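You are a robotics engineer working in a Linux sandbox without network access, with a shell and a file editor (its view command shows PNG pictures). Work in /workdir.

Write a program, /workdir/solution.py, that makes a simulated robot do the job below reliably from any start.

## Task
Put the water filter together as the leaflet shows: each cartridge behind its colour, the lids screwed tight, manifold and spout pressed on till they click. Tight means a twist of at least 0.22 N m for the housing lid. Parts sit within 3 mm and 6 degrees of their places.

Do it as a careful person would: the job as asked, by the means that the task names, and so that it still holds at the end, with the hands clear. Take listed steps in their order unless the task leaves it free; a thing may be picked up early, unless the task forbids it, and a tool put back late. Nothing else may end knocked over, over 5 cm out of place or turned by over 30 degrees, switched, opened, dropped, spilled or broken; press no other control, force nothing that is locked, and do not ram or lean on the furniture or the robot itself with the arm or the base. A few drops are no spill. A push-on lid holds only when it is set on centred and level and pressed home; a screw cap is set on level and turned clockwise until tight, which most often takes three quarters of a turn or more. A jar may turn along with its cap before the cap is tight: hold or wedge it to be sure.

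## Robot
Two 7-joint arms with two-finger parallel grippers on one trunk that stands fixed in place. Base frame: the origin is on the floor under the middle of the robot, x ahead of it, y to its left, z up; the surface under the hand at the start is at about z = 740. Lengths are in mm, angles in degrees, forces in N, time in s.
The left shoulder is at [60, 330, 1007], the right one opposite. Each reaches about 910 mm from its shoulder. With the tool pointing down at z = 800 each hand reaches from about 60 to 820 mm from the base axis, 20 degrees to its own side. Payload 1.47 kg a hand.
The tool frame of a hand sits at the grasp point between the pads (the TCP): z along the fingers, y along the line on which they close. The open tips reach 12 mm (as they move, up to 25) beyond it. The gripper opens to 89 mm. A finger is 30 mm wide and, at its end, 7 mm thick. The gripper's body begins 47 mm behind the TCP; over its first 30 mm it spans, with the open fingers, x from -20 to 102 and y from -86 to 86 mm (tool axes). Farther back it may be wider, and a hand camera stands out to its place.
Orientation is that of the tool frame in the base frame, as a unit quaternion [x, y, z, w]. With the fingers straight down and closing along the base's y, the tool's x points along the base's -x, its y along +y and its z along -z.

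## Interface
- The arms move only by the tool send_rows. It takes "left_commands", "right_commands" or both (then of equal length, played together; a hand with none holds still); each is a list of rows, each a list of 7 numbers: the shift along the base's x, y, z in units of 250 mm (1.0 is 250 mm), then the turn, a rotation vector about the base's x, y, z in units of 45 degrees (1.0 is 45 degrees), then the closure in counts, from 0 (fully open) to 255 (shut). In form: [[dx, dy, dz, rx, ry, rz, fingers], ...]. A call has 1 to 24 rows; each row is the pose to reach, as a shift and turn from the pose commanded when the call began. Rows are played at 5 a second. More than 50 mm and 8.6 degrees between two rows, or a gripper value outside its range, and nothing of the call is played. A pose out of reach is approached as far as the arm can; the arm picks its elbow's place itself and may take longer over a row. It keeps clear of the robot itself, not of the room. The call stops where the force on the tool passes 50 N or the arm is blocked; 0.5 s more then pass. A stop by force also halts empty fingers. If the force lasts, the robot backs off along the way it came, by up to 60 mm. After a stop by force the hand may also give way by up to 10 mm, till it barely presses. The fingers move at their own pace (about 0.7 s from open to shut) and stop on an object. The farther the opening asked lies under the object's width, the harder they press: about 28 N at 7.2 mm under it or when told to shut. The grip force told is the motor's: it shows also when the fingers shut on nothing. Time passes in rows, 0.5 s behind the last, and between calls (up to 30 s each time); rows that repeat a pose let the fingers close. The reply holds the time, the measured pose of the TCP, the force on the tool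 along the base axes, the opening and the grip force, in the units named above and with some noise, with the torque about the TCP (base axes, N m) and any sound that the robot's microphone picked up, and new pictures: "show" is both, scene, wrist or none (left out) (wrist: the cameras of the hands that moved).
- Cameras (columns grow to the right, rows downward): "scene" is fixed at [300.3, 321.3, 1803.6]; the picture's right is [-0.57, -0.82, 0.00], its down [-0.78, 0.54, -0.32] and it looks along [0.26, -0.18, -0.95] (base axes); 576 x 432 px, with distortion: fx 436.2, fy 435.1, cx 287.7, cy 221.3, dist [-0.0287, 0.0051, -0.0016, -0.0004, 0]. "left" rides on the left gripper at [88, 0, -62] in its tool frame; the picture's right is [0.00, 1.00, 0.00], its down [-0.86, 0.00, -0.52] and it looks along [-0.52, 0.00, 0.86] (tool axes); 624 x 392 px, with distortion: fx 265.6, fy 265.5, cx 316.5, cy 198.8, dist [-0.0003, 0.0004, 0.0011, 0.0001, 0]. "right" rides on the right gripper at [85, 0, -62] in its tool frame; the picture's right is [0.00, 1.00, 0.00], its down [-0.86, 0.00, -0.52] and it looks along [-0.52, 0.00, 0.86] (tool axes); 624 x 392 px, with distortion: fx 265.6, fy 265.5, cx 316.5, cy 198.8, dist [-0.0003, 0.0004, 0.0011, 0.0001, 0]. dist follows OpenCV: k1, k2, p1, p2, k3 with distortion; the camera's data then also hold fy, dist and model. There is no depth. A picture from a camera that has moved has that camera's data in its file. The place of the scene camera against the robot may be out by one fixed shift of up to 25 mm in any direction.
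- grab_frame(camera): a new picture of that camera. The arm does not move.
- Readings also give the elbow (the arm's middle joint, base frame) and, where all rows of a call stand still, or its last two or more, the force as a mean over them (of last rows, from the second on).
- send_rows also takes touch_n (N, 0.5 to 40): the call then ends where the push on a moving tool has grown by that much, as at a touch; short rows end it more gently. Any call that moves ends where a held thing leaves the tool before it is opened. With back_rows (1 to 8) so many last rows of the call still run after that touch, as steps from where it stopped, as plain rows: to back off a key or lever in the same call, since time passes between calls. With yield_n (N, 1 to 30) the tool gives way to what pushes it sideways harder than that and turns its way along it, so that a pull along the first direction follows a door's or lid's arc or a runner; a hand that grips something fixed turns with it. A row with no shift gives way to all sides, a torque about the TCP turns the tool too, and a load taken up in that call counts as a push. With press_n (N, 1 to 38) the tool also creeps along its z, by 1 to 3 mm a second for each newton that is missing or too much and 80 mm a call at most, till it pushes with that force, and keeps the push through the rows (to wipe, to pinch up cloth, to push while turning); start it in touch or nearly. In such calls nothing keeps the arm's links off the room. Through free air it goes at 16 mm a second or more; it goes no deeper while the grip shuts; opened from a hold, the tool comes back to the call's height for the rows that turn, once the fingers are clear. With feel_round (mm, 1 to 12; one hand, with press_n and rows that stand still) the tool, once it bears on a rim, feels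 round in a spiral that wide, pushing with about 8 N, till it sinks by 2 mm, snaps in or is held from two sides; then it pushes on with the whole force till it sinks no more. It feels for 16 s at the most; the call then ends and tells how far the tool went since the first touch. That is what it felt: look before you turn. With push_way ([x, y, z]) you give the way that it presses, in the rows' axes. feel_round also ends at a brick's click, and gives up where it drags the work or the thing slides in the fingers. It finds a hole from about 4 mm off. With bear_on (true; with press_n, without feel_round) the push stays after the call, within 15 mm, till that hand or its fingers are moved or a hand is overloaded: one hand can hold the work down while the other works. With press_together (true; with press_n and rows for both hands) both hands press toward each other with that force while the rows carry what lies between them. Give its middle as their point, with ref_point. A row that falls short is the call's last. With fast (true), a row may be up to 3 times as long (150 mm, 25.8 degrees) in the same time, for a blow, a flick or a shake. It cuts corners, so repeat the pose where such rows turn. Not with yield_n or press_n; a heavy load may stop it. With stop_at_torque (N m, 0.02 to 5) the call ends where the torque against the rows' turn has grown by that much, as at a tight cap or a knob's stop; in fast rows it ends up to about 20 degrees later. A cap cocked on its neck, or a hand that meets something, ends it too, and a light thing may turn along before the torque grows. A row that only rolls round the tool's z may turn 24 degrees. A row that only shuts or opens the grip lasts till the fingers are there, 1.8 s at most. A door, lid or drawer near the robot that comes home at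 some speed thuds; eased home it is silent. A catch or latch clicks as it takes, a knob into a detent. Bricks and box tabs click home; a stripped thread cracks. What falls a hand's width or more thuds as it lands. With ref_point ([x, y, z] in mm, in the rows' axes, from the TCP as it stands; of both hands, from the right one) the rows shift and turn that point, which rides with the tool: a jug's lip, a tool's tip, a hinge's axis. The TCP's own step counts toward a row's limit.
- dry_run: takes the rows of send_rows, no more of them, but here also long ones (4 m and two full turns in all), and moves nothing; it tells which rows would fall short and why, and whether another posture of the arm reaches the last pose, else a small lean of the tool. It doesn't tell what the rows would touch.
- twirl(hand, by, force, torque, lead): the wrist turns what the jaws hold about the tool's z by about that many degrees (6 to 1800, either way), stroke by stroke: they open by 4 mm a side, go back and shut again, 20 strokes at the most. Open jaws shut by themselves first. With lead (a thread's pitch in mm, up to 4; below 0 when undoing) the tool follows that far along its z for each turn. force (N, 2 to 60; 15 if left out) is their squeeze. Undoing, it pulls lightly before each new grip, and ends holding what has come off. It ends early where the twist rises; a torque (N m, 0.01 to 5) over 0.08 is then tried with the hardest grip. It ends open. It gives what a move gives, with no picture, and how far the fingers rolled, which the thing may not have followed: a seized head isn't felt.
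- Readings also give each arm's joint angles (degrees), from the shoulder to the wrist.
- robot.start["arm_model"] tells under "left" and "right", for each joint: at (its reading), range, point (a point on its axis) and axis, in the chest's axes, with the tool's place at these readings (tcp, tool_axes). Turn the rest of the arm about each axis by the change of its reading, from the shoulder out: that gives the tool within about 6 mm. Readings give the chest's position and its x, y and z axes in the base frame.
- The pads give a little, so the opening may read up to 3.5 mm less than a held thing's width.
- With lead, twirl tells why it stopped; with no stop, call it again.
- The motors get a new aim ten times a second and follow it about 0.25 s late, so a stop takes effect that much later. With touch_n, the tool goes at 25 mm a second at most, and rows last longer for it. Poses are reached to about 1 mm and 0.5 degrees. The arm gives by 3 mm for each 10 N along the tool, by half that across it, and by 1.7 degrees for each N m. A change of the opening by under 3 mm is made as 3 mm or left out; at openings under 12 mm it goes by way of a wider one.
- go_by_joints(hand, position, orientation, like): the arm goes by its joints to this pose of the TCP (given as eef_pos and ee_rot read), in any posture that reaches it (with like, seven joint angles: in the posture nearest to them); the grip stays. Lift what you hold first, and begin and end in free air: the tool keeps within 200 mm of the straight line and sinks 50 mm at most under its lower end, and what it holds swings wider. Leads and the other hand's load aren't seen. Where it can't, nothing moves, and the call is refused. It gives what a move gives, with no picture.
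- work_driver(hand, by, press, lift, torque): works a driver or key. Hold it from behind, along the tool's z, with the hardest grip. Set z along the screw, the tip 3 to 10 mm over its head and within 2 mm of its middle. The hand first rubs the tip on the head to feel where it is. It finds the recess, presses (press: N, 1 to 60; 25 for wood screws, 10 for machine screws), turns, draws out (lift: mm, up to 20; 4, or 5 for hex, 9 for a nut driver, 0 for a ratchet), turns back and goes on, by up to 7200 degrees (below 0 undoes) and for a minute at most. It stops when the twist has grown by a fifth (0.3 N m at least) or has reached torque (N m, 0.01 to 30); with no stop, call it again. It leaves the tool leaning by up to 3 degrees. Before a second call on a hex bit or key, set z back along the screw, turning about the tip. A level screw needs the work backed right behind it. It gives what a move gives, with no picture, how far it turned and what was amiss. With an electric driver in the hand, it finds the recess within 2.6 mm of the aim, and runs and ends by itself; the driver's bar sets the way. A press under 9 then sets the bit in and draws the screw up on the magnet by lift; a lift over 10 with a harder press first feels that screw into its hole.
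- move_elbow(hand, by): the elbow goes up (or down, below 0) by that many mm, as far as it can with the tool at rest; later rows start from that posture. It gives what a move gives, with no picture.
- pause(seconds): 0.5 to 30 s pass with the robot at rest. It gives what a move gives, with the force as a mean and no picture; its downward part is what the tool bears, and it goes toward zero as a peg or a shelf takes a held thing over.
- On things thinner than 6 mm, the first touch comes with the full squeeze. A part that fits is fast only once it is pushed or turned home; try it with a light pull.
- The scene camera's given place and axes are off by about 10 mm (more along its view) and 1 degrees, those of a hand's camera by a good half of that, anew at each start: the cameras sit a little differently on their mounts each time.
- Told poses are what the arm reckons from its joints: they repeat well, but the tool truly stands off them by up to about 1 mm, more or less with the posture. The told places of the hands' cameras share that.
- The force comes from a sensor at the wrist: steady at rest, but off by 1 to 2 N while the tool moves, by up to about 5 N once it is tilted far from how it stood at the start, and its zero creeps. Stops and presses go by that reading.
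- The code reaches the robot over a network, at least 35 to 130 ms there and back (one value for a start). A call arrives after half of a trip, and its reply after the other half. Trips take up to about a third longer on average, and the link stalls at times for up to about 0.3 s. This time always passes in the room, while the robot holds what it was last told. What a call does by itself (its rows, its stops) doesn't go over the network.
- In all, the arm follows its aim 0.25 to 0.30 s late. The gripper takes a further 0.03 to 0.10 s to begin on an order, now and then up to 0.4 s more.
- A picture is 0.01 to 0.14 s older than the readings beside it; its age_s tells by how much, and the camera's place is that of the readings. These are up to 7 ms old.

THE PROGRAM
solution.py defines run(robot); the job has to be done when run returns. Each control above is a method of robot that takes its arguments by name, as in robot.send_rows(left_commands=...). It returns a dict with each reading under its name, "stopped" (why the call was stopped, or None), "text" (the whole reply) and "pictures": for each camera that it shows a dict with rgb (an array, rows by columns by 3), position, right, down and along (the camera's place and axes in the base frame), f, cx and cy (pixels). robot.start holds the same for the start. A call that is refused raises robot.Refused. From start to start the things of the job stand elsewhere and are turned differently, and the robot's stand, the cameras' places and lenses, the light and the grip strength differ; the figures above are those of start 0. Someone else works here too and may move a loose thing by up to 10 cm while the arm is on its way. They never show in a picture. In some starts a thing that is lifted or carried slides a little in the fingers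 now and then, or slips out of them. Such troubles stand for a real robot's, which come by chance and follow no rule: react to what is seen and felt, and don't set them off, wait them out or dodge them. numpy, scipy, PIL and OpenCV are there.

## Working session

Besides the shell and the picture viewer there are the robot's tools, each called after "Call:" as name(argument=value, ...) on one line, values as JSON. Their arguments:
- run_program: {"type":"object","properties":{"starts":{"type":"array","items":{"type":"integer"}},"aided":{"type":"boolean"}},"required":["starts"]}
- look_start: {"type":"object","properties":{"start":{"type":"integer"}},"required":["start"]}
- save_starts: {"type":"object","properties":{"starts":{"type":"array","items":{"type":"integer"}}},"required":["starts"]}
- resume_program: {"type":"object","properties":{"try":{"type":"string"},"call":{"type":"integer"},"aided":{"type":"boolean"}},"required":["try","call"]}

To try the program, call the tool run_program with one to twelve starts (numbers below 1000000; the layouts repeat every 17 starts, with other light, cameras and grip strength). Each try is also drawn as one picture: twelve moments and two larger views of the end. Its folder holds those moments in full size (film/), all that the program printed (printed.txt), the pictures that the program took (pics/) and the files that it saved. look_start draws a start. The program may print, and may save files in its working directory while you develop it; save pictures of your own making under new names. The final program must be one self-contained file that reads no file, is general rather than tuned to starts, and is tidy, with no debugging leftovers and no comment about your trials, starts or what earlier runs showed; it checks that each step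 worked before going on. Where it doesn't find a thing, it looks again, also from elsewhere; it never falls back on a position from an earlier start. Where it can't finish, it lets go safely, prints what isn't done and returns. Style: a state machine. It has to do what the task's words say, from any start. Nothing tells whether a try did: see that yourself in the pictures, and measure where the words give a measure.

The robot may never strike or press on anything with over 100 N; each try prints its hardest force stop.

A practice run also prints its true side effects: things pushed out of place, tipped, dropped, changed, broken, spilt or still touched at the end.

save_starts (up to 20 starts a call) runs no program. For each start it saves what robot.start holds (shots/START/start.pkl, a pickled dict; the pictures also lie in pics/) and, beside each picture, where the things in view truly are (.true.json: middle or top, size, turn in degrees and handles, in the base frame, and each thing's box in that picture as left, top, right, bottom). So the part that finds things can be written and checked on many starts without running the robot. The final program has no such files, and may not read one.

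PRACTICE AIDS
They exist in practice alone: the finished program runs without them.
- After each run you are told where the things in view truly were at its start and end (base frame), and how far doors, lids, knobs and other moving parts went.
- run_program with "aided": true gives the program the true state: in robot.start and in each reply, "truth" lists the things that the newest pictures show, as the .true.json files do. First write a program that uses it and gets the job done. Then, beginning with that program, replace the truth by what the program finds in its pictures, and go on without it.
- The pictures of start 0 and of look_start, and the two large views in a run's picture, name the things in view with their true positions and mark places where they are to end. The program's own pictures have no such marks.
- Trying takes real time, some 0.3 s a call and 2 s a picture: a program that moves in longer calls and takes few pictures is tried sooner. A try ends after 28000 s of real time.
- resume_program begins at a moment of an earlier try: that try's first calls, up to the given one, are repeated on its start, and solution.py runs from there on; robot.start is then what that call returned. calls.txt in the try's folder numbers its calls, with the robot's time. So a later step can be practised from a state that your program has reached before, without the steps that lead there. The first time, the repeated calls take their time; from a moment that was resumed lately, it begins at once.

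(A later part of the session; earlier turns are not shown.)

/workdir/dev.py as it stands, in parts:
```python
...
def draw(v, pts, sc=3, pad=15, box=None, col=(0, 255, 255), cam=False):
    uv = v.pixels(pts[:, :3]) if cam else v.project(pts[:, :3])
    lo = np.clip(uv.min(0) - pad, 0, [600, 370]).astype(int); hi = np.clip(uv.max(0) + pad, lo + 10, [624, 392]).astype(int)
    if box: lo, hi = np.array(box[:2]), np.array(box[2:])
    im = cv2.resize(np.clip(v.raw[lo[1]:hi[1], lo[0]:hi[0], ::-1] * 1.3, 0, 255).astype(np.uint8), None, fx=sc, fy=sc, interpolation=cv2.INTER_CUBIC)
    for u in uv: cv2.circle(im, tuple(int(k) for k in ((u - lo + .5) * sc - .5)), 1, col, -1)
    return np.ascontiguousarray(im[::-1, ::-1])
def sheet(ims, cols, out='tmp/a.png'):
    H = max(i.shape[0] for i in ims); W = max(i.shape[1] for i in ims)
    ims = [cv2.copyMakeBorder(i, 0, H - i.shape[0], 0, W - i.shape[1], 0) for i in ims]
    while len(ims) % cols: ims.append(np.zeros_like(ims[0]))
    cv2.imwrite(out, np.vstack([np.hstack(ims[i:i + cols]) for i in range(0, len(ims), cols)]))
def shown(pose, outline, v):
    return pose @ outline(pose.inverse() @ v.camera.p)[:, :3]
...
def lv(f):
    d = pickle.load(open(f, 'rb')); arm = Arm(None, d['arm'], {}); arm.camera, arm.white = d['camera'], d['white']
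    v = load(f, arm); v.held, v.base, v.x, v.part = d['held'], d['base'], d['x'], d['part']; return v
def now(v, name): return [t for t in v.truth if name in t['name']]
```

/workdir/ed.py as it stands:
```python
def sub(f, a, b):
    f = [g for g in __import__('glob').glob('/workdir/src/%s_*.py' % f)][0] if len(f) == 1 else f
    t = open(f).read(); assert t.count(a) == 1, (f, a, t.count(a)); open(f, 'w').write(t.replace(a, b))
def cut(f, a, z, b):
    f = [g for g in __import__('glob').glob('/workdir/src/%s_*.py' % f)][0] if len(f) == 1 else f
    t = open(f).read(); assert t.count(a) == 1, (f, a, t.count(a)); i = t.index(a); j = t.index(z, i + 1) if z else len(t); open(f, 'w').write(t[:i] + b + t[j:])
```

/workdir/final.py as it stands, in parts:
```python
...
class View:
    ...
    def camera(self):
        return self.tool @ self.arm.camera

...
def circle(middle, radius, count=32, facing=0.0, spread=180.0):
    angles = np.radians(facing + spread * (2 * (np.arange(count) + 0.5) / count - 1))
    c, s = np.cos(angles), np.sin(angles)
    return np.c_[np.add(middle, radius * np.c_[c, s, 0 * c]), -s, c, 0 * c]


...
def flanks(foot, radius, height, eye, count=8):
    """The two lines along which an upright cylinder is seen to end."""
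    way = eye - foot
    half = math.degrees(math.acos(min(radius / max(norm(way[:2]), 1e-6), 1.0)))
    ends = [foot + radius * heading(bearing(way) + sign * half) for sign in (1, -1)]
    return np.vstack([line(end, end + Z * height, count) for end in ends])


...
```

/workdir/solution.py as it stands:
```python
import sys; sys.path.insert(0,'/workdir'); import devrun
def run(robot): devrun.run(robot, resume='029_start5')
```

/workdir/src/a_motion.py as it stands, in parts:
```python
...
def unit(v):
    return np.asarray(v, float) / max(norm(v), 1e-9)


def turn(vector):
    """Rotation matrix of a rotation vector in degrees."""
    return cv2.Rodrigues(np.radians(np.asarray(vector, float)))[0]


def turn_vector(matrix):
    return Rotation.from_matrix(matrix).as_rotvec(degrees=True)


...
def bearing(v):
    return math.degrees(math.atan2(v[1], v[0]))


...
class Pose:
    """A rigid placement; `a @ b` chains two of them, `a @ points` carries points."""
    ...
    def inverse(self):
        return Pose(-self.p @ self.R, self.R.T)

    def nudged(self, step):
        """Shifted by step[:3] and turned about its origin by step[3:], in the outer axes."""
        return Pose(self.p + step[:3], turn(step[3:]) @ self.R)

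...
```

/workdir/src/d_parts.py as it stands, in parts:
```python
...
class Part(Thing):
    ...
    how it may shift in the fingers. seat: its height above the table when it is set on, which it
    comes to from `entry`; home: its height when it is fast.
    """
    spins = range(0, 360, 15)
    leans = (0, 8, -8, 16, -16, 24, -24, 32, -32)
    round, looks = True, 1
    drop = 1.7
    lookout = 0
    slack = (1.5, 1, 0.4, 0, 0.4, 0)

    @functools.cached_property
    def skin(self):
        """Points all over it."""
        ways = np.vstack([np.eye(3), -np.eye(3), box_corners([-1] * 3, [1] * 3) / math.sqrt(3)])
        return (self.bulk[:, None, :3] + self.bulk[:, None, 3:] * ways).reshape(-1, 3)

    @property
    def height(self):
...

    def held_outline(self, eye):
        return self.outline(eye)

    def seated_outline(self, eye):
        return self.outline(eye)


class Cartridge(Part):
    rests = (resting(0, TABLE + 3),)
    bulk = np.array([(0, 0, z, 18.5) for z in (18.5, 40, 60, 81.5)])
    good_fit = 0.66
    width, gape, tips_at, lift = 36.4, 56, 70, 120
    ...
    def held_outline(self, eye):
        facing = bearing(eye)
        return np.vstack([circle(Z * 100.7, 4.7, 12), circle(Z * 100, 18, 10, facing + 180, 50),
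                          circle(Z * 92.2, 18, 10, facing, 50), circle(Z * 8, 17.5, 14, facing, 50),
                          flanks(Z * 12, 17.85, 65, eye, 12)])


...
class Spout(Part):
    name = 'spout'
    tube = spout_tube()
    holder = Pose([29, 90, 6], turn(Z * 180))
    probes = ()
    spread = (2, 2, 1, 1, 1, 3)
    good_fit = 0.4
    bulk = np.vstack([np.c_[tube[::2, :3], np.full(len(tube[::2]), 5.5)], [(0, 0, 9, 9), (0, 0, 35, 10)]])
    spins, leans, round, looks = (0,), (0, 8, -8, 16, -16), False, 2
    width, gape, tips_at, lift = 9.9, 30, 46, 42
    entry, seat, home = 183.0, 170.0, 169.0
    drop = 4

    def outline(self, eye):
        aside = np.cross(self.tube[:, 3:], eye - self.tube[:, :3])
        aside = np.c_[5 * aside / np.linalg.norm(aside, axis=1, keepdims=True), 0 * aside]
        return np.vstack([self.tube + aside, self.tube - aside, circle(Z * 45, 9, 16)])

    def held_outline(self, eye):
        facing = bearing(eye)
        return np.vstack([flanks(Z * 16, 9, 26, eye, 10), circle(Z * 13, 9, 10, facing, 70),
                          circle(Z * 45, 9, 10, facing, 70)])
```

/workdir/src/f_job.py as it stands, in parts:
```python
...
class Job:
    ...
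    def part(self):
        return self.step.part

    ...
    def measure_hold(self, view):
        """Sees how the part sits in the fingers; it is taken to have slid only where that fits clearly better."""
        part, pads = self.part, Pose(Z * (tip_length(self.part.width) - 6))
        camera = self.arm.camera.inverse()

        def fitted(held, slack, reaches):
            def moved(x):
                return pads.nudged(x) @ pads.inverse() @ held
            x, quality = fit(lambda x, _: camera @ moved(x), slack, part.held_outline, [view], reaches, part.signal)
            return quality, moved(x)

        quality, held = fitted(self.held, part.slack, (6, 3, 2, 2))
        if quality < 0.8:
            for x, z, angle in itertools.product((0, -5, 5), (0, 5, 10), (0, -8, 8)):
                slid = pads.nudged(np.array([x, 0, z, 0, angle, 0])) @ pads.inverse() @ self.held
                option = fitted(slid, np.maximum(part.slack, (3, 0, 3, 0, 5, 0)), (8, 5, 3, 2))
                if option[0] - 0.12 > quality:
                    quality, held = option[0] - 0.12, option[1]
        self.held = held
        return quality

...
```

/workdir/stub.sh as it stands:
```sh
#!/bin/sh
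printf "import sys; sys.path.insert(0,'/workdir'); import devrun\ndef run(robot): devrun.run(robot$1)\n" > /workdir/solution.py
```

Call:
resume_program(try="029_start5", call=397, aided=true)

```text
start 5: the program ran to its end; ended at 825 s after 44 calls; force stops 0; side effects: wf spout is still touched; picture: runs/032_start5/film.png
truly, at the start (base frame, mm): water filter base middle [557.0, 190.0, 817.0], turned -88.0 degrees; sediment cartridge middle [649.0, 499.0, 796.0], turned -135.0 degrees; sealing ring middle [574.0, 603.0, 753.0], turned 101.0 degrees; carbon cartridge middle [645.0, 427.0, 796.0], turned -90.0 degrees; sealing ring middle [433.0, 354.0, 751.0], turned 50.0 degrees; mineral cartridge middle [645.0, 593.0, 796.0], turned -90.0 degrees; sealing ring middle [519.0, 692.0, 742.0], turned -172.0 degrees; housing lid middle [511.0, -8.0, 772.0], turned -20.0 degrees; housing lid middle [510.0, -110.0, 772.0], turned -90.0 degrees; housing lid middle [495.0, -212.0, 772.0], turned 2.0 degrees; pipe manifold middle [600.0, -110.0, 767.0], turned -90.0 degrees; swivel spout middle [675.0, -106.0, 795.0], turned -180.0 degrees; filter lid tray middle [585.0, -110.0, 758.0], turned -90.0 degrees; cartridge tray middle [585.0, 510.0, 748.0], turned -90.0 degrees
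truly, at the end (base frame, mm): water filter base middle [556.0, 190.0, 817.0], turned -88.0 degrees; sediment cartridge middle [562.0, 295.0, 820.0], turned -154.0 degrees; sealing ring middle [566.0, 125.0, 837.0], turned -89.0 degrees; carbon cartridge middle [563.0, 210.0, 820.0], turned -119.0 degrees; sealing ring middle [562.0, 296.0, 837.0], turned 45.0 degrees; sealing ring middle [563.0, 210.0, 837.0], turned 122.0 degrees; housing lid middle [562.0, 296.0, 866.0], turned 141.0 degrees; housing lid middle [564.0, 211.0, 866.0], turned 112.0 degrees; housing lid middle [567.0, 126.0, 866.0], turned -176.0 degrees; pipe manifold middle [565.0, 181.0, 902.0], turned -88.0 degrees; swivel spout middle [329.0, -532.0, 1049.0], turned -2.0 degrees; cartridge tray middle [585.0, 510.0, 748.0], turned -90.0 degrees
```

```bash
cd /workdir && cut -c1-180 runs/032_start5/log.txt; python - <<'E'
from dev import *
ims=[]
fs=sorted(glob.glob('runs/032_start5/v*align*.pkl'))
v=lv(fs[0]); S=Spout()
ims.append(np.ascontiguousarray(v.raw[::-1,::-1,::-1]))
ims.append(draw(v, shown(v.tool@v.held, S.held_outline, v), sc=4, pad=30))
ims.append(draw(v, shown(v.tool@v.held, S.held_outline, v)[:1], sc=4, box=(276,160,360,270)))
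sheet(ims,3)
E
```

```text
resume /workdir/runs/029_start5/j0397_find.pk 0.5398345637667301
#0 0s find [spout]
   right [ 674.9 -140.   745.2] err [-0.3 -0.2 -1. ] tilt 0.9/1
#5 769s pick [spout]
   tool [ 674.9 -138.5  815.7] lean [-1.4 -0.   0. ] twist 287 opening 10.0 held [ 0.7  0.  72.1]
#15 786s align [spout]
   hold [-5.9 -0.1 82.1] d [-6.6 -0.1 10.1] [  0.  -11.7   0. ] before err [-0.2 -0.6 -0.1] tilt 0.3/0 after err [ 3.8 -0.4 -4.4] tilt 11.5/0 0.58
   hold [-5.5  0.1 82.1] d [ 0.4  0.1 -0. ] [ 0.  -0.1  0. ] before err [ 4.7  0.5 -4.5] tilt 0.3/11 after err [ 5.2  0.4 -4.4] tilt 0.3/11 0.55
#24 797s set_on [spout]
   foot [-0.3 -0.7  0.5]
#26 801s press [spout]
   #42 send_rows stopped: stopped in row 2 (right hand): the arm was blocked; the commanded pose is now the measured one 
   TROUBLE it did not click right [553.8  63.2 983.3] 10.0
   > spout: it did not click
#42 818s recover [spout]
#42 818s finish [spout]
   > Not done: spout
```

View /workdir/tmp/a.png

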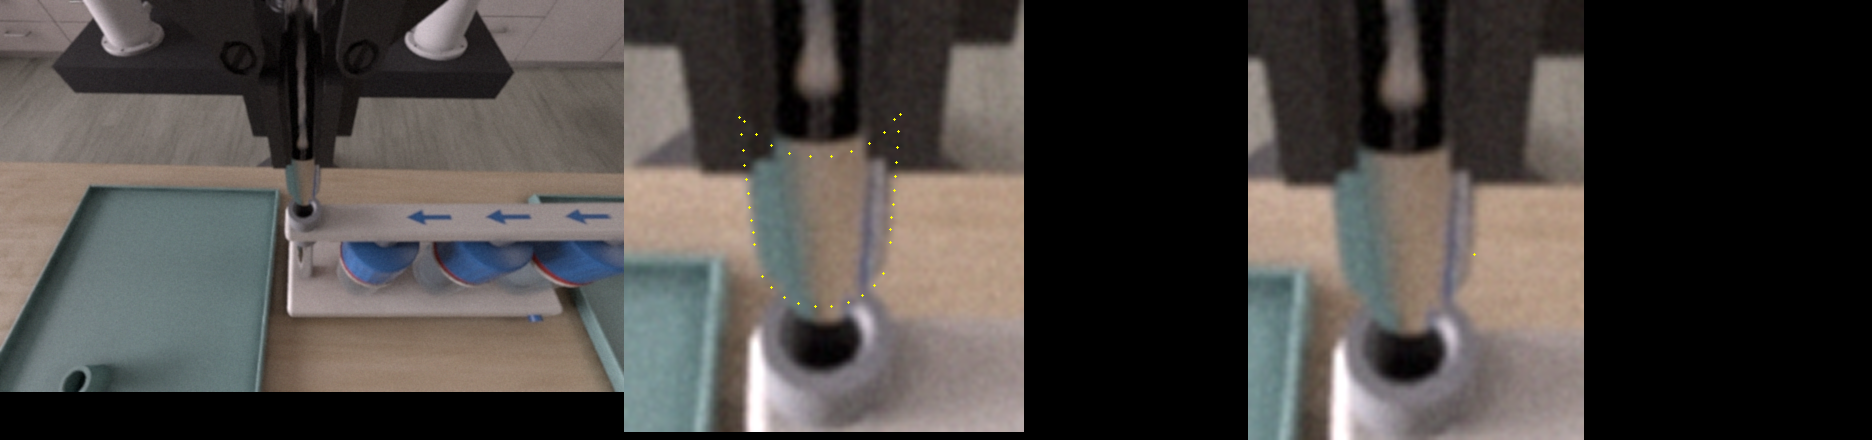

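```bash
cd /workdir && python - <<'E'
from dev import *
ims=[]; S=Spout()
for s in (0,4,5,6):
    f=sorted(glob.glob(f'runs/029_start{s}/v*align_spout.pkl'))[0]
    v=lv(f); print(v.held.p, turn_vector(v.held.R@turn(X*180).T), v.arm.camera.p, now(v,'spout')[0])
    ims.append(draw(v, shown(v.tool@v.held, S.outline, v), sc=3, box=(260,20,380,392)))
v=lv('runs/029_start6/v0443_find_spout.pkl'); t=now(v,'spout')[0]; print(t)
sheet(ims,4)
E
grep -A12 "find \[spout" runs/029_start[04]/log.txt | cut -c20-200 | head -40
```

```text
[-0.67422785  0.         70.27163299] [ 0.         -0.06754354  0.        ] [ 93.63384664   0.81503853 -76.9959018 ] {'name': 'swivel spout', 'centre': [532.0, 29.0, 985.0], 'size': [18.0, 84.0, 99.0], 'yaw': -95.0, 'tilt': 1, 'foot_top_z': [935.0, 1035.0]}
[ 0.38282563  0.         71.60959452] [ 0.          0.28028012 -0.        ] [ 87.51497121   1.76940687 -64.00839653] {'name': 'swivel spout', 'centre': [530.0, -71.0, 986.0], 'size': [18.0, 84.0, 99.0], 'yaw': -101.0, 'tilt': 1, 'foot_top_z': [936.0, 1036.0]}
[-0.0743053  0.        72.6694754] [ 0.          0.25422978 -0.        ] [ 76.87863724  -1.78985045 -62.28856545] {'name': 'swivel spout', 'centre': [536.0, 65.0, 988.0], 'size': [18.0, 84.0, 99.0], 'yaw': -89.0, 'tilt': 0, 'foot_top_z': [938.0, 1037.0]}
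[-0.4892516   0.         70.83950211] [ 0.         -0.09222828 -0.        ] [ 80.73780487  -0.96785306 -56.62187308] {'name': 'swivel spout', 'centre': [425.0, 74.0, 987.0], 'size': [18.0, 84.0, 99.0], 'yaw': -93.0, 'tilt': 1, 'foot_top_z': [937.0, 1036.0]}
{'name': 'swivel spout', 'centre': [575.0, -106.0, 795.0], 'size': [18.0, 84.0, 99.0], 'yaw': -180.0, 'tilt': 1, 'foot_top_z': [744.0, 845.0]}
.txt:#385 777s find [spout]
.txt-   right [ 724.3 -188.8  746.4] err [-0.8  0.3  0.6] tilt 0.2/1
.txt-#389 784s pick [spout]
.txt-   tool [ 724.5 -188.6  816.9] lean [-0.5  0.3  0. ] twist 101 opening 9.9 held [-0.7  0.  70.3]
.txt-#396 795s align [spout]
.txt-   hold [-0.2  0.2 70.3] d [0.5 0.2 0. ] [-0.  -0.1  0. ] before err [-0.4 -0.   1.1] tilt 0.2/1 after err [-0.9  0.2  1.1] tilt 0.2/1 0.53
.txt-#403 805s set_on [spout]
.txt-   foot [-1.1  0.1  1.1]
.txt-#406 810s press [spout]
.txt-   #411 heard snap
.txt-#414 819s check [spout]
.txt-   q 0.63 off [1.9 0.4 1.1] err [-0.6  0.6 -0.2] tilt 1.0/0 high 73
.txt-#418 822s finish [spout]

.txt:#561 983s find [spout]
.txt-   right [ 668.1 -294.3  746.5] err [-0.4 -0.3  0.8] tilt 0.0/1
.txt-#565 990s pick [spout]
.txt-   #566 posture left [-165.3, 39.4, 147.2, 127.7, -20.0, 87.0, -98.6]
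.txt-   tool [ 668.2 -295.2  816.9] lean [ 0.1  0.3 -0. ] twist 94 opening 10.1 held [ 0.4  0.  71.6]
.txt-#575 1004s align [spout]
.txt-   hold [-12.    1.1  72.4] d [-12.4   1.1   0.8] [ 0.  -8.9 -0. ] before err [ 0.8 -1.3  1.2] tilt 0.3/1 after err [ 6.  -0.9 -5.3] tilt 8.7/1 0.45
.txt-#581 1013s set_on [spout]
.txt-   foot [ 0.1  0.8 21.5]
.txt-#584 1017s align [spout]
.txt-   hold [-9.8  1.8 72.4] d [2.2 0.7 0. ] [ 0. -0. -0.] before err [ 5.3 -1.1 -6.3] tilt 0.1/8 after err [ 3.2 -0.1 -6. ] tilt 0.1/8 0.47
.txt-#590 1022s set_on [spout]
.txt-   foot [-1.7  1.4 23.8]
```

View /workdir/tmp/a.png

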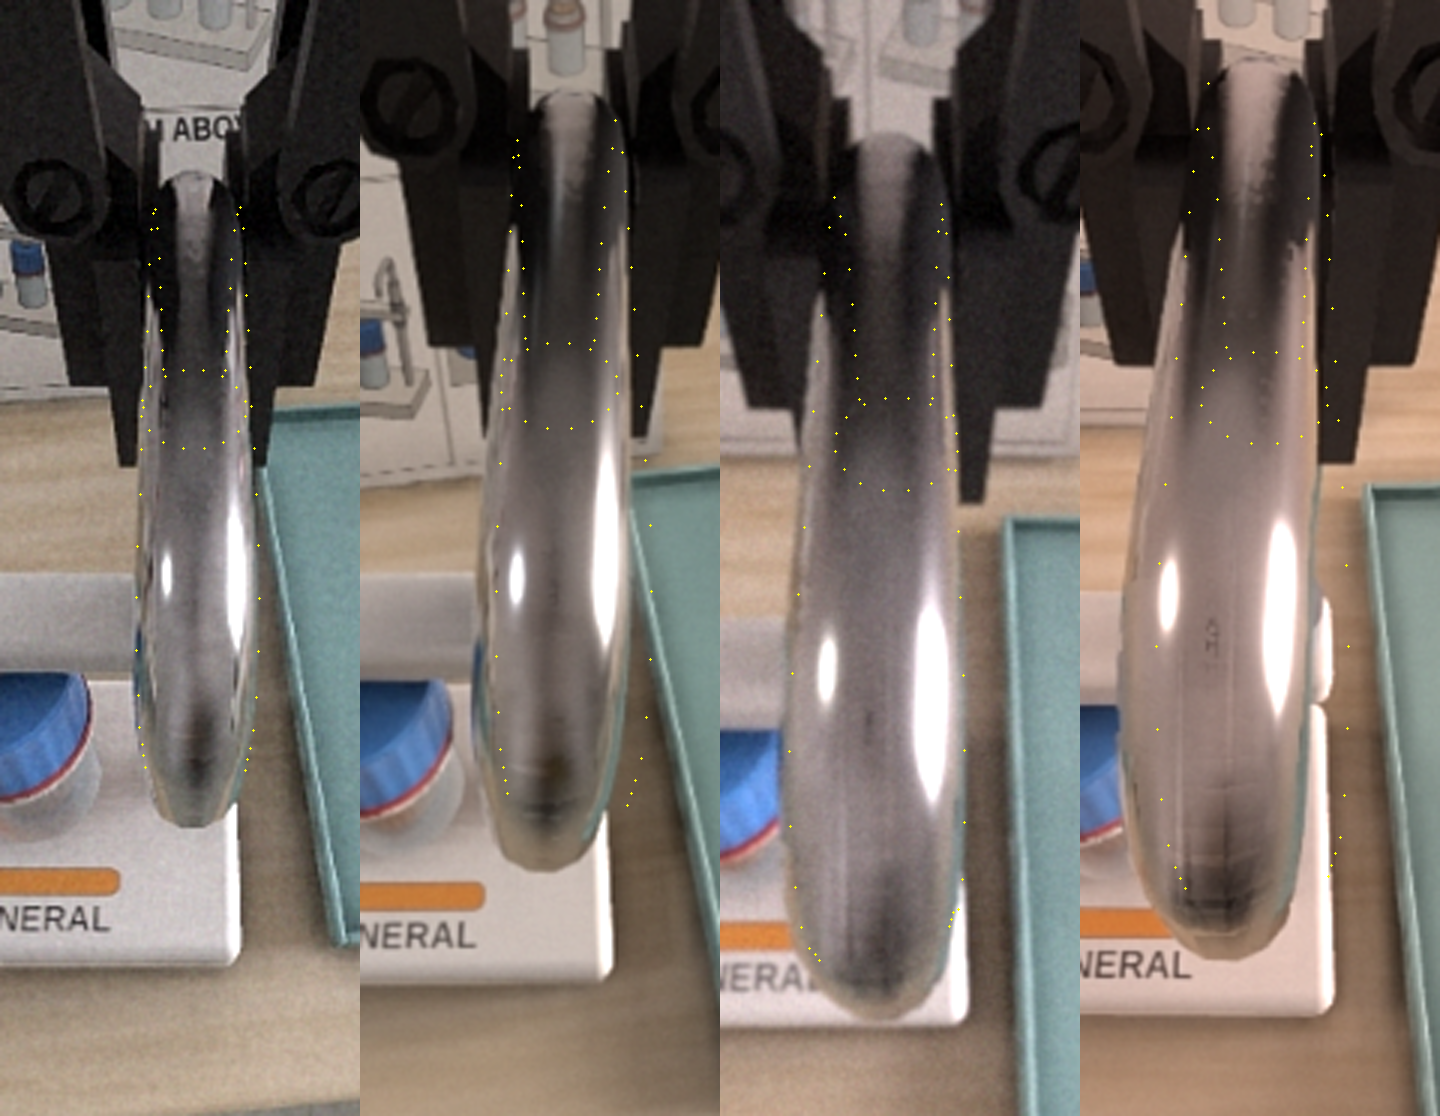

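```bash
cd /workdir && python - <<'E'
from ed import *
sub('d', "spins, leans, round, looks = (0,),", "spins, leans, round, looks = (180,),")
cut('d', "    def held_outline(self, eye):\n        facing = bearing(eye)\n        return np.vstack([flanks(Z * 16", None, '''    def held_outline(self, eye):
        """The top of the tube and its two bends, as seen from beyond the outlet."""
        points = np.vstack([np.linspace(a, b, 6) for a, b in itertools.pairwise(self.tube[:, :3])])
        slopes = (points[:, 0] - eye[0]) / (points[:, 2] - eye[2])
        parts = [np.c_[np.add(self.tube[8:20, :3], Y * side), self.tube[8:20, 3:]] for side in (5, -5)]
        for end, side in ((points[slopes.argmin()], 1), (points[slopes.argmax()], -1)):
            out = side * unit(np.cross(Y, eye - end))
            arc = circle([0, 0, 0], 5, 7, 0, 55)
            parts.append(np.c_[end + arc[:, :2] @ [out, Y], arc[:, 3:5] @ [out, Y]])
        return np.vstack(parts)
''')
E
cat > t3.py <<'E'
from dev import *
ims=[]; S=Spout()
for s in (0,4,5,6):
    f=sorted(glob.glob(f'runs/029_start{s}/v*align_spout.pkl'))[0]
    v=lv(f); cam=v.arm.camera.inverse(); pads=Pose(Z*18)
    mv=lambda x: pads.nudged(x)@pads.inverse()@v.held
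    for sl in ((.3,.5,.3,0,.2,2),(3,1,3,0,0,2),(3,1,3,0,5,2)):
        x,q=fit(lambda x,_: cam@mv(x), sl, S.held_outline,[v],(12,8,5,3,2),'vivid'); print(s, x.round(1), round(q,2))
        if sl[4]==0: ims.append(draw(v, shown(v.tool@mv(x), S.held_outline, v), sc=2, box=(260,20,380,392)))
sheet(ims,4)
E
python t3.py
```

```text
0 [ 0.5  0.1  0.2  0.  -0.1  0. ] 0.43
0 [ 0.6  0.4  0.7  0.   0.  -0.2] 0.63
0 [ 0.4  0.4  0.6  0.  -0.4 -0.2] 0.6
4 [ 0.5 -0.1  0.2  0.  -0.1  1.4] 0.3
4 [ 0.8  1.3 -0.2  0.   0.   0.3] 0.37
4 [ 0.8 -0.3  0.9  0.   0.3  1.6] 0.43
5 [ 0.1  0.2 -0.1  0.   0.   0.2] 0.3
5 [ 0.7 -0.  -1.6  0.   0.   0.3] 0.4
5 [ 1.2  0.1 -1.1  0.   1.6  0.1] 0.43
6 [ 0.   0.2  0.1  0.  -0.   1.6] 0.5
6 [ 0.  -0.5  0.5  0.   0.   2.2] 0.5
6 [ 2.3 -0.5  2.1  0.   5.4  1.9] 0.27
```

View /workdir/tmp/a.png

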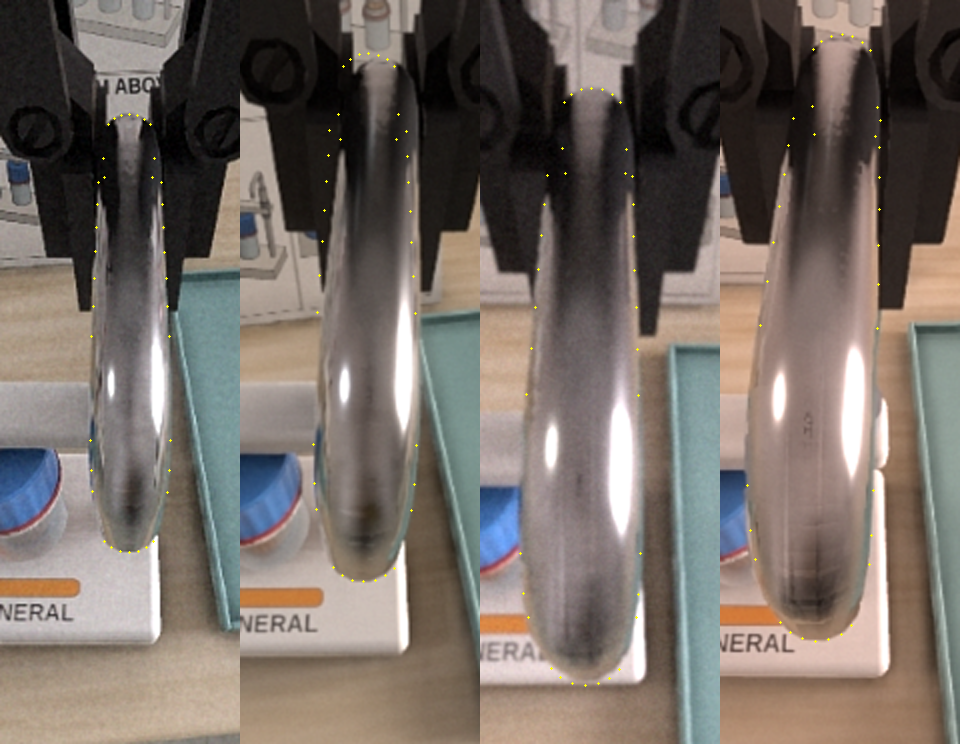

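```bash
cd /workdir && python - <<'E'
from ed import *
cut('f', "        quality, held = fitted(self.held, part.slack", "        self.held = held", '''        quality, held = fitted(self.held, part.slack, (8, 5, 3, 2))
        if quality < 0.8:
            for slide, angle in itertools.product(range(0, 21, 4), part.pivots):
                slid = pads.nudged(np.r_[-slide * self.held.R[:, 2], 0, angle, 0]) @ pads.inverse() @ self.held
                option = fitted(slid, np.maximum(part.slack, part.play), (8, 5, 3, 2))
                if option[0] - 0.12 > quality:
                    quality, held = option[0] - 0.12, option[1]
''')
sub('d', "    slack = (1.5, 1, 0.4, 0, 0.4, 0)\n", "    slack, play, pivots = (1.5, 1, 0.4, 0, 0.4, 0), (3, 0, 3, 0, 5, 0), (0, -8, 8)\n")
sub('d', "    width, gape, tips_at, lift = 9.9", "    slack, play, pivots = (0.1, 0.1, 0.3, 0, 0, 2), (0.1, 0, 3, 0, 0, 0), (0,)\n    width, gape, tips_at, lift = 9.9")
E
./stub.sh; cat > sm.sh <<'E'
#!/bin/bash
# summary of a run
for d in runs/$1_start*; do echo "== $d $(tail -1 $d/log.txt | cut -c1-110)"; grep -E "TROUBLE|posture|short|lay_flat|thud|crack|left the tool|blocked|force" $d/log.txt | cut -c1-${2:-130} | head -${3:-8}; done
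E
chmod +x sm.sh
```

```text
(no output)
```

Call:
run_program(starts=[2,3,7,9,10,11,12,13,14,15], aided=true)

```text
start 2: the program ran to its end; ended at 263 s after 175 calls; force stops 0; side effects: wf ring2 is still touched; picture: runs/033_start2/film.png
truly, at the start (base frame, mm): water filter base middle [499.0, 55.0, 817.0], turned -91.0 degrees; sediment cartridge middle [595.0, 360.0, 796.0], turned -90.0 degrees; sealing ring middle [660.0, 496.0, 753.0], turned -169.0 degrees; carbon cartridge middle [605.0, 295.0, 796.0], turned 25.0 degrees; sealing ring middle [393.0, 414.0, 755.0], turned -104.0 degrees; mineral cartridge middle [595.0, 443.0, 796.0], turned -90.0 degrees; sealing ring middle [630.0, 213.0, 753.0], turned 170.0 degrees; housing lid middle [460.0, -177.0, 772.0], turned -90.0 degrees; housing lid middle [460.0, -260.0, 772.0], turned -90.0 degrees; housing lid middle [474.0, -354.0, 772.0], turned 149.0 degrees; pipe manifold middle [550.0, -260.0, 767.0], turned -90.0 degrees; swivel spout middle [625.0, -256.0, 795.0], turned -180.0 degrees; filter lid tray middle [535.0, -260.0, 758.0], turned -90.0 degrees; cartridge tray middle [535.0, 360.0, 748.0], turned -90.0 degrees; water filter leaflet middle [798.0, 73.0, 873.0], turned -87.0 degrees
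truly, at the end (base frame, mm): water filter base middle [499.0, 55.0, 817.0], turned -91.0 degrees; sediment cartridge middle [510.0, 160.0, 820.0], turned -148.0 degrees; sealing ring middle [660.0, 496.0, 753.0], turned -171.0 degrees; carbon cartridge middle [508.0, 74.0, 820.0], turned -11.0 degrees; sealing ring middle [511.0, 161.0, 837.0], turned 178.0 degrees; mineral cartridge middle [507.0, -11.0, 820.0], turned -142.0 degrees; sealing ring middle [353.0, -501.0, 1045.0], turned -132.0 degrees; housing lid middle [460.0, -177.0, 772.0], turned -90.0 degrees; housing lid middle [460.0, -260.0, 772.0], turned -90.0 degrees; housing lid middle [474.0, -354.0, 772.0], turned 149.0 degrees; pipe manifold middle [550.0, -260.0, 767.0], turned -90.0 degrees; cartridge tray middle [535.0, 361.0, 748.0], turned -90.0 degrees

start 3: the program ran to its end; ended at 764 s after 454 calls; force stops 0; side effects: wf lid2 is still touched; picture: runs/033_start3/film.png
truly, at the start (base frame, mm): water filter base middle [572.0, 159.0, 817.0], turned -94.0 degrees; sediment cartridge middle [632.0, 481.0, 796.0], turned -70.0 degrees; sealing ring middle [636.0, 635.0, 742.0], turned 162.0 degrees; carbon cartridge middle [628.0, 365.0, 796.0], turned 31.0 degrees; sealing ring middle [763.0, 517.0, 742.0], turned -46.0 degrees; mineral cartridge middle [645.0, 543.0, 796.0], turned -90.0 degrees; sealing ring middle [501.0, 584.0, 758.0], turned -178.0 degrees; housing lid middle [489.0, -89.0, 772.0], turned 84.0 degrees; housing lid middle [507.0, -166.0, 772.0], turned -89.0 degrees; housing lid middle [508.0, -249.0, 772.0], turned -89.0 degrees; pipe manifold middle [597.0, -164.0, 767.0], turned -89.0 degrees; swivel spout middle [672.0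, -159.0, 795.0], turned -179.0 degrees; cartridge tray middle [585.0, 460.0, 748.0], turned -90.0 degrees; filter lid tray middle [582.0, -165.0, 758.0], turned -89.0 degrees
truly, at the end (base frame, mm): water filter base middle [565.0, 158.0, 817.0], turned -98.0 degrees; sediment cartridge middle [589.0, 261.0, 820.0], turned -99.0 degrees; sealing ring middle [589.0, 260.0, 837.0], turned 119.0 degrees; carbon cartridge middle [576.0, 176.0, 820.0], turned 5.0 degrees; sealing ring middle [565.0, 93.0, 837.0], turned 152.0 degrees; mineral cartridge middle [564.0, 92.0, 820.0], turned -151.0 degrees; sealing ring middle [577.0, 177.0, 837.0], turned 2.0 degrees; housing lid middle [589.0, 261.0, 866.0], turned -148.0 degrees; housing lid middle [577.0, 176.0, 866.0], turned 55.0 degrees; housing lid middle [329.0, -500.0, 1063.0], turned -147.0 degrees; pipe manifold middle [597.0, -164.0, 767.0], turned -89.0 degrees; swivel spout middle [672.0, -159.0, 795.0], turned -179.0 degrees; cartridge tray middle [585.0, 460.0, 748.0], turned -90.0 degrees

start 7: the program ran to its end; ended at 798 s after 441 calls; force stops 0; side effects: none; picture: runs/033_start7/film.png
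truly, at the start (base frame, mm): water filter base middle [576.0, 38.0, 817.0], turned -91.0 degrees; sediment cartridge middle [645.0, 360.0, 796.0], turned -90.0 degrees; sealing ring middle [434.0, 292.0, 752.0], turned 74.0 degrees; carbon cartridge middle [662.0, 253.0, 796.0], turned 45.0 degrees; sealing ring middle [477.0, 441.0, 754.0], turned 48.0 degrees; mineral cartridge middle [646.0, 413.0, 796.0], turned 18.0 degrees; sealing ring middle [724.0, 355.0, 757.0], turned -155.0 degrees; housing lid middle [513.0, -163.0, 772.0], turned -63.0 degrees; housing lid middle [510.0, -260.0, 772.0], turned -90.0 degrees; housing lid middle [510.0, -343.0, 772.0], turned -90.0 degrees; pipe manifold middle [600.0, -260.0, 767.0], turned -90.0 degrees; swivel spout middle [675.0, -256.0, 795.0], turned -180.0 degrees; filter lid tray middle [585.0, -260.0, 758.0], turned -90.0 degrees
truly, at the end (base frame, mm): water filter base middle [575.0, 37.0, 817.0], turned -92.0 degrees; sediment cartridge middle [588.0, 141.0, 820.0], turned -140.0 degrees; sealing ring middle [588.0, 141.0, 837.0], turned -81.0 degrees; carbon cartridge middle [585.0, 57.0, 820.0], turned 26.0 degrees; sealing ring middle [585.0, 57.0, 837.0], turned -41.0 degrees; mineral cartridge middle [582.0, -28.0, 820.0], turned -31.0 degrees; sealing ring middle [582.0, -27.0, 837.0], turned 112.0 degrees; housing lid middle [584.0, 57.0, 866.0], turned 151.0 degrees; housing lid middle [588.0, 142.0, 866.0], turned 112.0 degrees; housing lid middle [581.0, -28.0, 866.0], turned -127.0 degrees; pipe manifold middle [583.0, 27.0, 902.0], turned -92.0 degrees; swivel spout middle [675.0, -256.0, 795.0], turned -180.0 degrees; cartridge tray middle [584.0, 360.0, 748.0], turned -90.0 degrees

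start 9: the program ran to its end; ended at 754 s after 398 calls; force stops 0; side effects: wf manifold is still touched; picture: runs/033_start9/film.png
truly, at the start (base frame, mm): water filter base middle [435.0, 160.0, 817.0], turned -90.0 degrees; sediment cartridge middle [523.0, 465.0, 796.0], turned 18.0 degrees; sealing ring middle [457.0, 566.0, 758.0], turned 89.0 degrees; carbon cartridge middle [543.0, 377.0, 796.0], turned -89.0 degrees; sealing ring middle [363.0, 465.0, 755.0], turned 149.0 degrees; mineral cartridge middle [535.0, 549.0, 796.0], turned -72.0 degrees; sealing ring middle [361.0, 364.0, 756.0], turned 141.0 degrees; housing lid middle [404.0, -72.0, 772.0], turned -94.0 degrees; housing lid middle [398.0, -155.0, 772.0], turned -94.0 degrees; housing lid middle [392.0, -238.0, 772.0], turned -94.0 degrees; pipe manifold middle [488.0, -161.0, 767.0], turned -94.0 degrees; swivel spout middle [563.0, -162.0, 795.0], turned 176.0 degrees; cartridge tray middle [482.0, 459.0, 748.0], turned -89.0 degrees; filter lid tray middle [473.0, -160.0, 758.0], turned -94.0 degrees; water filter leaflet middle [748.0, 163.0, 873.0], turned -94.0 degrees
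truly, at the end (base frame, mm): water filter base middle [434.0, 160.0, 817.0], turned -90.0 degrees; sediment cartridge middle [442.0, 265.0, 820.0], turned -2.0 degrees; carbon cartridge middle [442.0, 179.0, 820.0], turned -121.0 degrees; sealing ring middle [442.0, 179.0, 837.0], turned -24.0 degrees; mineral cartridge middle [442.0, 94.0, 820.0], turned -136.0 degrees; sealing ring middle [442.0, 95.0, 837.0], turned 52.0 degrees; housing lid middle [442.0, 95.0, 866.0], turned 79.0 degrees; housing lid middle [443.0, 180.0, 866.0], turned 118.0 degrees; housing lid middle [443.0, 265.0, 866.0], turned 95.0 degrees; pipe manifold middle [331.0, -499.0, 1058.0], turned -92.0 degrees; swivel spout middle [563.0, -162.0, 795.0], turned 176.0 degrees; cartridge tray middle [482.0, 459.0, 748.0], turned -89.0 degrees

start 10: the program ran to its end; ended at 348 s after 227 calls; force stops 0; side effects: none; picture: runs/033_start10/film.png
truly, at the start (base frame, mm): water filter base middle [476.0, 207.0, 817.0], turned -88.0 degrees; sediment cartridge middle [559.0, 484.0, 796.0], turned 111.0 degrees; sealing ring middle [558.0, 569.0, 748.0], turned 70.0 degrees; carbon cartridge middle [544.0, 412.0, 796.0], turned 139.0 degrees; sealing ring middle [391.0, 498.0, 754.0], turned -55.0 degrees; mineral cartridge middle [478.0, 735.0, 790.0], turned 116.0 degrees; sealing ring middle [630.0, 460.0, 754.0], turned 167.0 degrees; housing lid middle [410.0, -23.0, 772.0], turned -79.0 degrees; housing lid middle [390.0, -98.0, 772.0], turned -93.0 degrees; housing lid middle [385.0, -181.0, 772.0], turned -93.0 degrees; pipe manifold middle [479.0, -102.0, 767.0], turned -93.0 degrees; swivel spout middle [554.0, -102.0, 795.0], turned 177.0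 degrees; cartridge tray middle [485.0, 510.0, 748.0], turned -90.0 degrees; filter lid tray middle [465.0, -101.0, 758.0], turned -93.0 degrees; water filter leaflet middle [747.0, 183.0, 873.0], turned -88.0 degrees
truly, at the end (base frame, mm): water filter base middle [476.0, 207.0, 817.0], turned -88.0 degrees; sediment cartridge middle [481.0, 311.0, 820.0], turned 92.0 degrees; sealing ring middle [481.0, 313.0, 837.0], turned 42.0 degrees; carbon cartridge middle [484.0, 228.0, 820.0], turned 114.0 degrees; sealing ring middle [391.0, 498.0, 754.0], turned -55.0 degrees; mineral cartridge middle [488.0, 142.0, 820.0], turned 53.0 degrees; sealing ring middle [630.0, 460.0, 754.0], turned 167.0 degrees; housing lid middle [410.0, -23.0, 772.0], turned -79.0 degrees; housing lid middle [390.0, -98.0, 772.0], turned -93.0 degrees; housing lid middle [385.0, -181.0, 772.0], turned -93.0 degrees; pipe manifold middle [479.0, -102.0, 767.0], turned -93.0 degrees; swivel spout middle [554.0, -102.0, 795.0], turned 177.0 degrees; cartridge tray middle [485.0, 510.0, 748.0], turned -90.0 degrees

start 11: the program ran to its end; ended at 910 s after 520 calls; force stops 0; side effects: none; picture: runs/033_start11/film.png
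truly, at the start (base frame, mm): water filter base middle [496.0, 101.0, 817.0], turned -97.0 degrees; sediment cartridge middle [580.0, 440.0, 796.0], turned -62.0 degrees; sealing ring middle [633.0, 223.0, 742.0], turned 26.0 degrees; carbon cartridge middle [600.0, 351.0, 796.0], turned -45.0 degrees; sealing ring middle [421.0, 438.0, 755.0], turned 91.0 degrees; mineral cartridge middle [466.0, 612.0, 790.0], turned -116.0 degrees; sealing ring middle [679.0, 538.0, 752.0], turned -128.0 degrees; housing lid middle [451.0, -131.0, 772.0], turned -90.0 degrees; housing lid middle [450.0, -214.0, 772.0], turned -90.0 degrees; housing lid middle [450.0, -297.0, 772.0], turned -90.0 degrees; pipe manifold middle [540.0, -214.0, 767.0], turned -90.0 degrees; swivel spout middle [615.0, -210.0, 795.0], turned -180.0 degrees; water filter leaflet middle [794.0, 108.0, 873.0], turned -87.0 degrees; cartridge tray middle [535.0, 410.0, 748.0], turned -90.0 degrees; filter lid tray middle [525.0, -214.0, 758.0], turned -90.0 degrees
truly, at the end (base frame, mm): water filter base middle [496.0, 100.0, 817.0], turned -97.0 degrees; sediment cartridge middle [516.0, 203.0, 820.0], turned -89.0 degrees; sealing ring middle [516.0, 204.0, 837.0], turned -16.0 degrees; carbon cartridge middle [508.0, 119.0, 820.0], turned -73.0 degrees; sealing ring middle [507.0, 118.0, 837.0], turned -72.0 degrees; mineral cartridge middle [498.0, 35.0, 820.0], turned 170.0 degrees; sealing ring middle [497.0, 35.0, 837.0], turned -177.0 degrees; housing lid middle [497.0, 35.0, 866.0], turned 82.0 degrees; housing lid middle [507.0, 119.0, 866.0], turned 115.0 degrees; housing lid middle [517.0, 204.0, 866.0], turned 113.0 degrees; pipe manifold middle [504.0, 89.0, 902.0], turned -97.0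 degrees; swivel spout middle [457.0, -21.0, 959.0], turned -96.0 degrees; cartridge tray middle [535.0, 410.0, 748.0], turned -90.0 degrees

start 12: the program ran to its end; ended at 882 s after 494 calls; force stops 0; side effects: none; picture: runs/033_start12/film.png
truly, at the start (base frame, mm): water filter base middle [561.0, 95.0, 817.0], turned -90.0 degrees; sediment cartridge middle [630.0, 441.0, 796.0], turned -7.0 degrees; sealing ring middle [730.0, 393.0, 742.0], turned 75.0 degrees; carbon cartridge middle [616.0, 312.0, 796.0], turned -92.0 degrees; sealing ring middle [428.0, 201.0, 742.0], turned -173.0 degrees; mineral cartridge middle [766.0, 473.0, 790.0], turned -174.0 degrees; sealing ring middle [456.0, 393.0, 753.0], turned -74.0 degrees; housing lid middle [526.0, -127.0, 772.0], turned -108.0 degrees; housing lid middle [521.0, -224.0, 772.0], turned 94.0 degrees; housing lid middle [520.0, -304.0, 772.0], turned 94.0 degrees; pipe manifold middle [592.0, -216.0, 767.0], turned -90.0 degrees; swivel spout middle [667.0, -211.0, 795.0], turned -179.0 degrees; filter lid tray middle [577.0, -216.0, 758.0], turned -90.0 degrees
truly, at the end (base frame, mm): water filter base middle [562.0, 113.0, 817.0], turned -91.0 degrees; sediment cartridge middle [574.0, 219.0, 820.0], turned -53.0 degrees; sealing ring middle [570.0, 48.0, 837.0], turned -84.0 degrees; carbon cartridge middle [571.0, 133.0, 820.0], turned -123.0 degrees; sealing ring middle [574.0, 218.0, 837.0], turned -175.0 degrees; mineral cartridge middle [571.0, 48.0, 820.0], turned 127.0 degrees; sealing ring middle [572.0, 133.0, 837.0], turned 124.0 degrees; housing lid middle [574.0, 218.0, 866.0], turned 87.0 degrees; housing lid middle [570.0, 48.0, 866.0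], turned -99.0 degrees; housing lid middle [572.0, 133.0, 866.0], turned -57.0 degrees; pipe manifold middle [571.0, 103.0, 902.0], turned -91.0 degrees; swivel spout middle [535.0, -11.0, 959.0], turned -91.0 degrees; cartridge tray middle [559.0, 398.0, 748.0], turned -92.0 degrees

start 13: the program ran to its end; ended at 344 s after 237 calls; force stops 0; side effects: none; picture: runs/033_start13/film.png
truly, at the start (base frame, mm): water filter base middle [591.0, 56.0, 817.0], turned -87.0 degrees; sediment cartridge middle [679.0, 361.0, 796.0], turned -93.0 degrees; sealing ring middle [606.0, 533.0, 742.0], turned -12.0 degrees; carbon cartridge middle [695.0, 277.0, 796.0], turned -90.0 degrees; sealing ring middle [804.0, 370.0, 742.0], turned 51.0 degrees; mineral cartridge middle [691.0, 471.0, 796.0], turned -98.0 degrees; sealing ring middle [712.0, 52.0, 742.0], turned 103.0 degrees; housing lid middle [533.0, -184.0, 772.0], turned -84.0 degrees; housing lid middle [542.0, -266.0, 772.0], turned -84.0 degrees; housing lid middle [550.0, -349.0, 772.0], turned -84.0 degrees; pipe manifold middle [631.0, -257.0, 767.0], turned -84.0 degrees; swivel spout middle [705.0, -246.0, 795.0], turned -174.0 degrees; filter lid tray middle [616.0, -259.0, 758.0], turned -84.0 degrees
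truly, at the end (base frame, mm): water filter base middle [591.0, 56.0, 817.0], turned -87.0 degrees; sediment cartridge middle [595.0, 160.0, 820.0], turned -118.0 degrees; sealing ring middle [595.0, 162.0, 837.0], turned -60.0 degrees; carbon cartridge middle [600.0, 76.0, 820.0], turned -117.0 degrees; sealing ring middle [804.0, 370.0, 742.0], turned 51.0 degrees; mineral cartridge middle [602.0, -9.0, 820.0], turned -144.0 degrees; sealing ring middle [599.0, 76.0, 837.0], turned -22.0 degrees; housing lid middle [533.0, -184.0, 772.0], turned -84.0 degrees; housing lid middle [542.0, -266.0, 772.0], turned -84.0 degrees; housing lid middle [550.0, -349.0, 772.0], turned -84.0 degrees; pipe manifold middle [631.0, -257.0, 767.0], turned -84.0 degrees; swivel spout middle [705.0, -246.0, 795.0], turned -174.0 degrees

start 14: the program ran to its end; ended at 830 s after 463 calls; force stops 0; side effects: none; picture: runs/033_start14/film.png
truly, at the start (base frame, mm): water filter base middle [526.0, 10.0, 817.0], turned -88.0 degrees; sediment cartridge middle [577.0, 308.0, 796.0], turned 31.0 degrees; sealing ring middle [390.0, 373.0, 754.0], turned 84.0 degrees; carbon cartridge middle [595.0, 227.0, 796.0], turned -90.0 degrees; sealing ring middle [469.0, 356.0, 755.0], turned -157.0 degrees; mineral cartridge middle [526.0, 527.0, 790.0], turned -96.0 degrees; sealing ring middle [390.0, 134.0, 742.0], turned 137.0 degrees; housing lid middle [450.0, -222.0, 772.0], turned -95.0 degrees; housing lid middle [443.0, -305.0, 772.0], turned -95.0 degrees; housing lid middle [450.0, -392.0, 772.0], turned 81.0 degrees; pipe manifold middle [533.0, -312.0, 767.0], turned -95.0 degrees; swivel spout middle [608.0, -314.0, 795.0], turned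 176.0 degrees; cartridge tray middle [535.0, 310.0, 748.0], turned -90.0 degrees; filter lid tray middle [518.0, -311.0, 758.0], turned -95.0 degrees
truly, at the end (base frame, mm): water filter base middle [525.0, 10.0, 817.0], turned -88.0 degrees; sediment cartridge middle [529.0, 116.0, 820.0], turned 13.0 degrees; sealing ring middle [530.0, 115.0, 837.0], turned -103.0 degrees; carbon cartridge middle [533.0, 30.0, 820.0], turned -115.0 degrees; sealing ring middle [537.0, -54.0, 837.0], turned 115.0 degrees; mineral cartridge middle [535.0, -55.0, 820.0], turned -152.0 degrees; sealing ring middle [534.0, 31.0, 837.0], turned 137.0 degrees; housing lid middle [536.0, -55.0, 866.0], turned 87.0 degrees; housing lid middle [530.0, 115.0, 866.0], turned 127.0 degrees; housing lid middle [533.0, 30.0, 866.0], turned -56.0 degrees; pipe manifold middle [534.0, 0.0, 902.0], turned -88.0 degrees; swivel spout middle [608.0, -314.0, 795.0], turned 176.0 degrees; filter lid tray middle [518.0, -311.0, 758.0], turned -95.0 degrees; cartridge tray middle [535.0, 310.0, 748.0], turned -90.0 degrees

start 15: the program ran to its end; ended at 1036 s after 580 calls; force stops 0; side effects: none; picture: runs/033_start15/film.png
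truly, at the start (base frame, mm): water filter base middle [561.0, 197.0, 817.0], turned -93.0 degrees; sediment cartridge middle [627.0, 541.0, 796.0], turned -81.0 degrees; sealing ring middle [513.0, 658.0, 753.0], turned 134.0 degrees; carbon cartridge middle [629.0, 443.0, 796.0], turned 92.0 degrees; sealing ring middle [499.0, 500.0, 755.0], turned 13.0 degrees; mineral cartridge middle [645.0, 593.0, 796.0], turned -90.0 degrees; sealing ring middle [432.0, 353.0, 742.0], turned 158.0 degrees; housing lid middle [536.0, -13.0, 772.0], turned 121.0 degrees; housing lid middle [510.0, -110.0, 772.0], turned -90.0 degrees; housing lid middle [534.0, -198.0, 772.0], turned 127.0 degrees; pipe manifold middle [600.0, -110.0, 767.0], turned -90.0 degrees; swivel spout middle [675.0, -106.0, 795.0], turned -180.0 degrees; cartridge tray middle [585.0, 510.0, 748.0], turned -90.0 degrees; filter lid tray middle [585.0, -110.0, 758.0], turned -90.0 degrees
truly, at the end (base frame, mm): water filter base middle [560.0, 196.0, 817.0], turned -93.0 degrees; sediment cartridge middle [574.0, 300.0, 820.0], turned -113.0 degrees; sealing ring middle [567.0, 130.0, 837.0], turned 64.0 degrees; carbon cartridge middle [571.0, 216.0, 820.0], turned 67.0 degrees; sealing ring middle [571.0, 215.0, 837.0], turned -55.0 degrees; mineral cartridge middle [567.0, 130.0, 820.0], turned -145.0 degrees; sealing ring middle [574.0, 301.0, 837.0], turned 157.0 degrees; housing lid middle [574.0, 300.0, 866.0], turned -52.0 degrees; housing lid middle [570.0, 216.0, 866.0], turned 116.0 degrees; housing lid middle [566.0, 131.0, 866.0], turned -55.0 degrees; pipe manifold middle [569.0, 186.0, 902.0], turned -93.0 degrees; swivel spout middle [575.0, 13.0, 763.0], turned -93.0 degrees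; cartridge tray middle [585.0, 510.0, 748.0], turned -90.0 degrees
```

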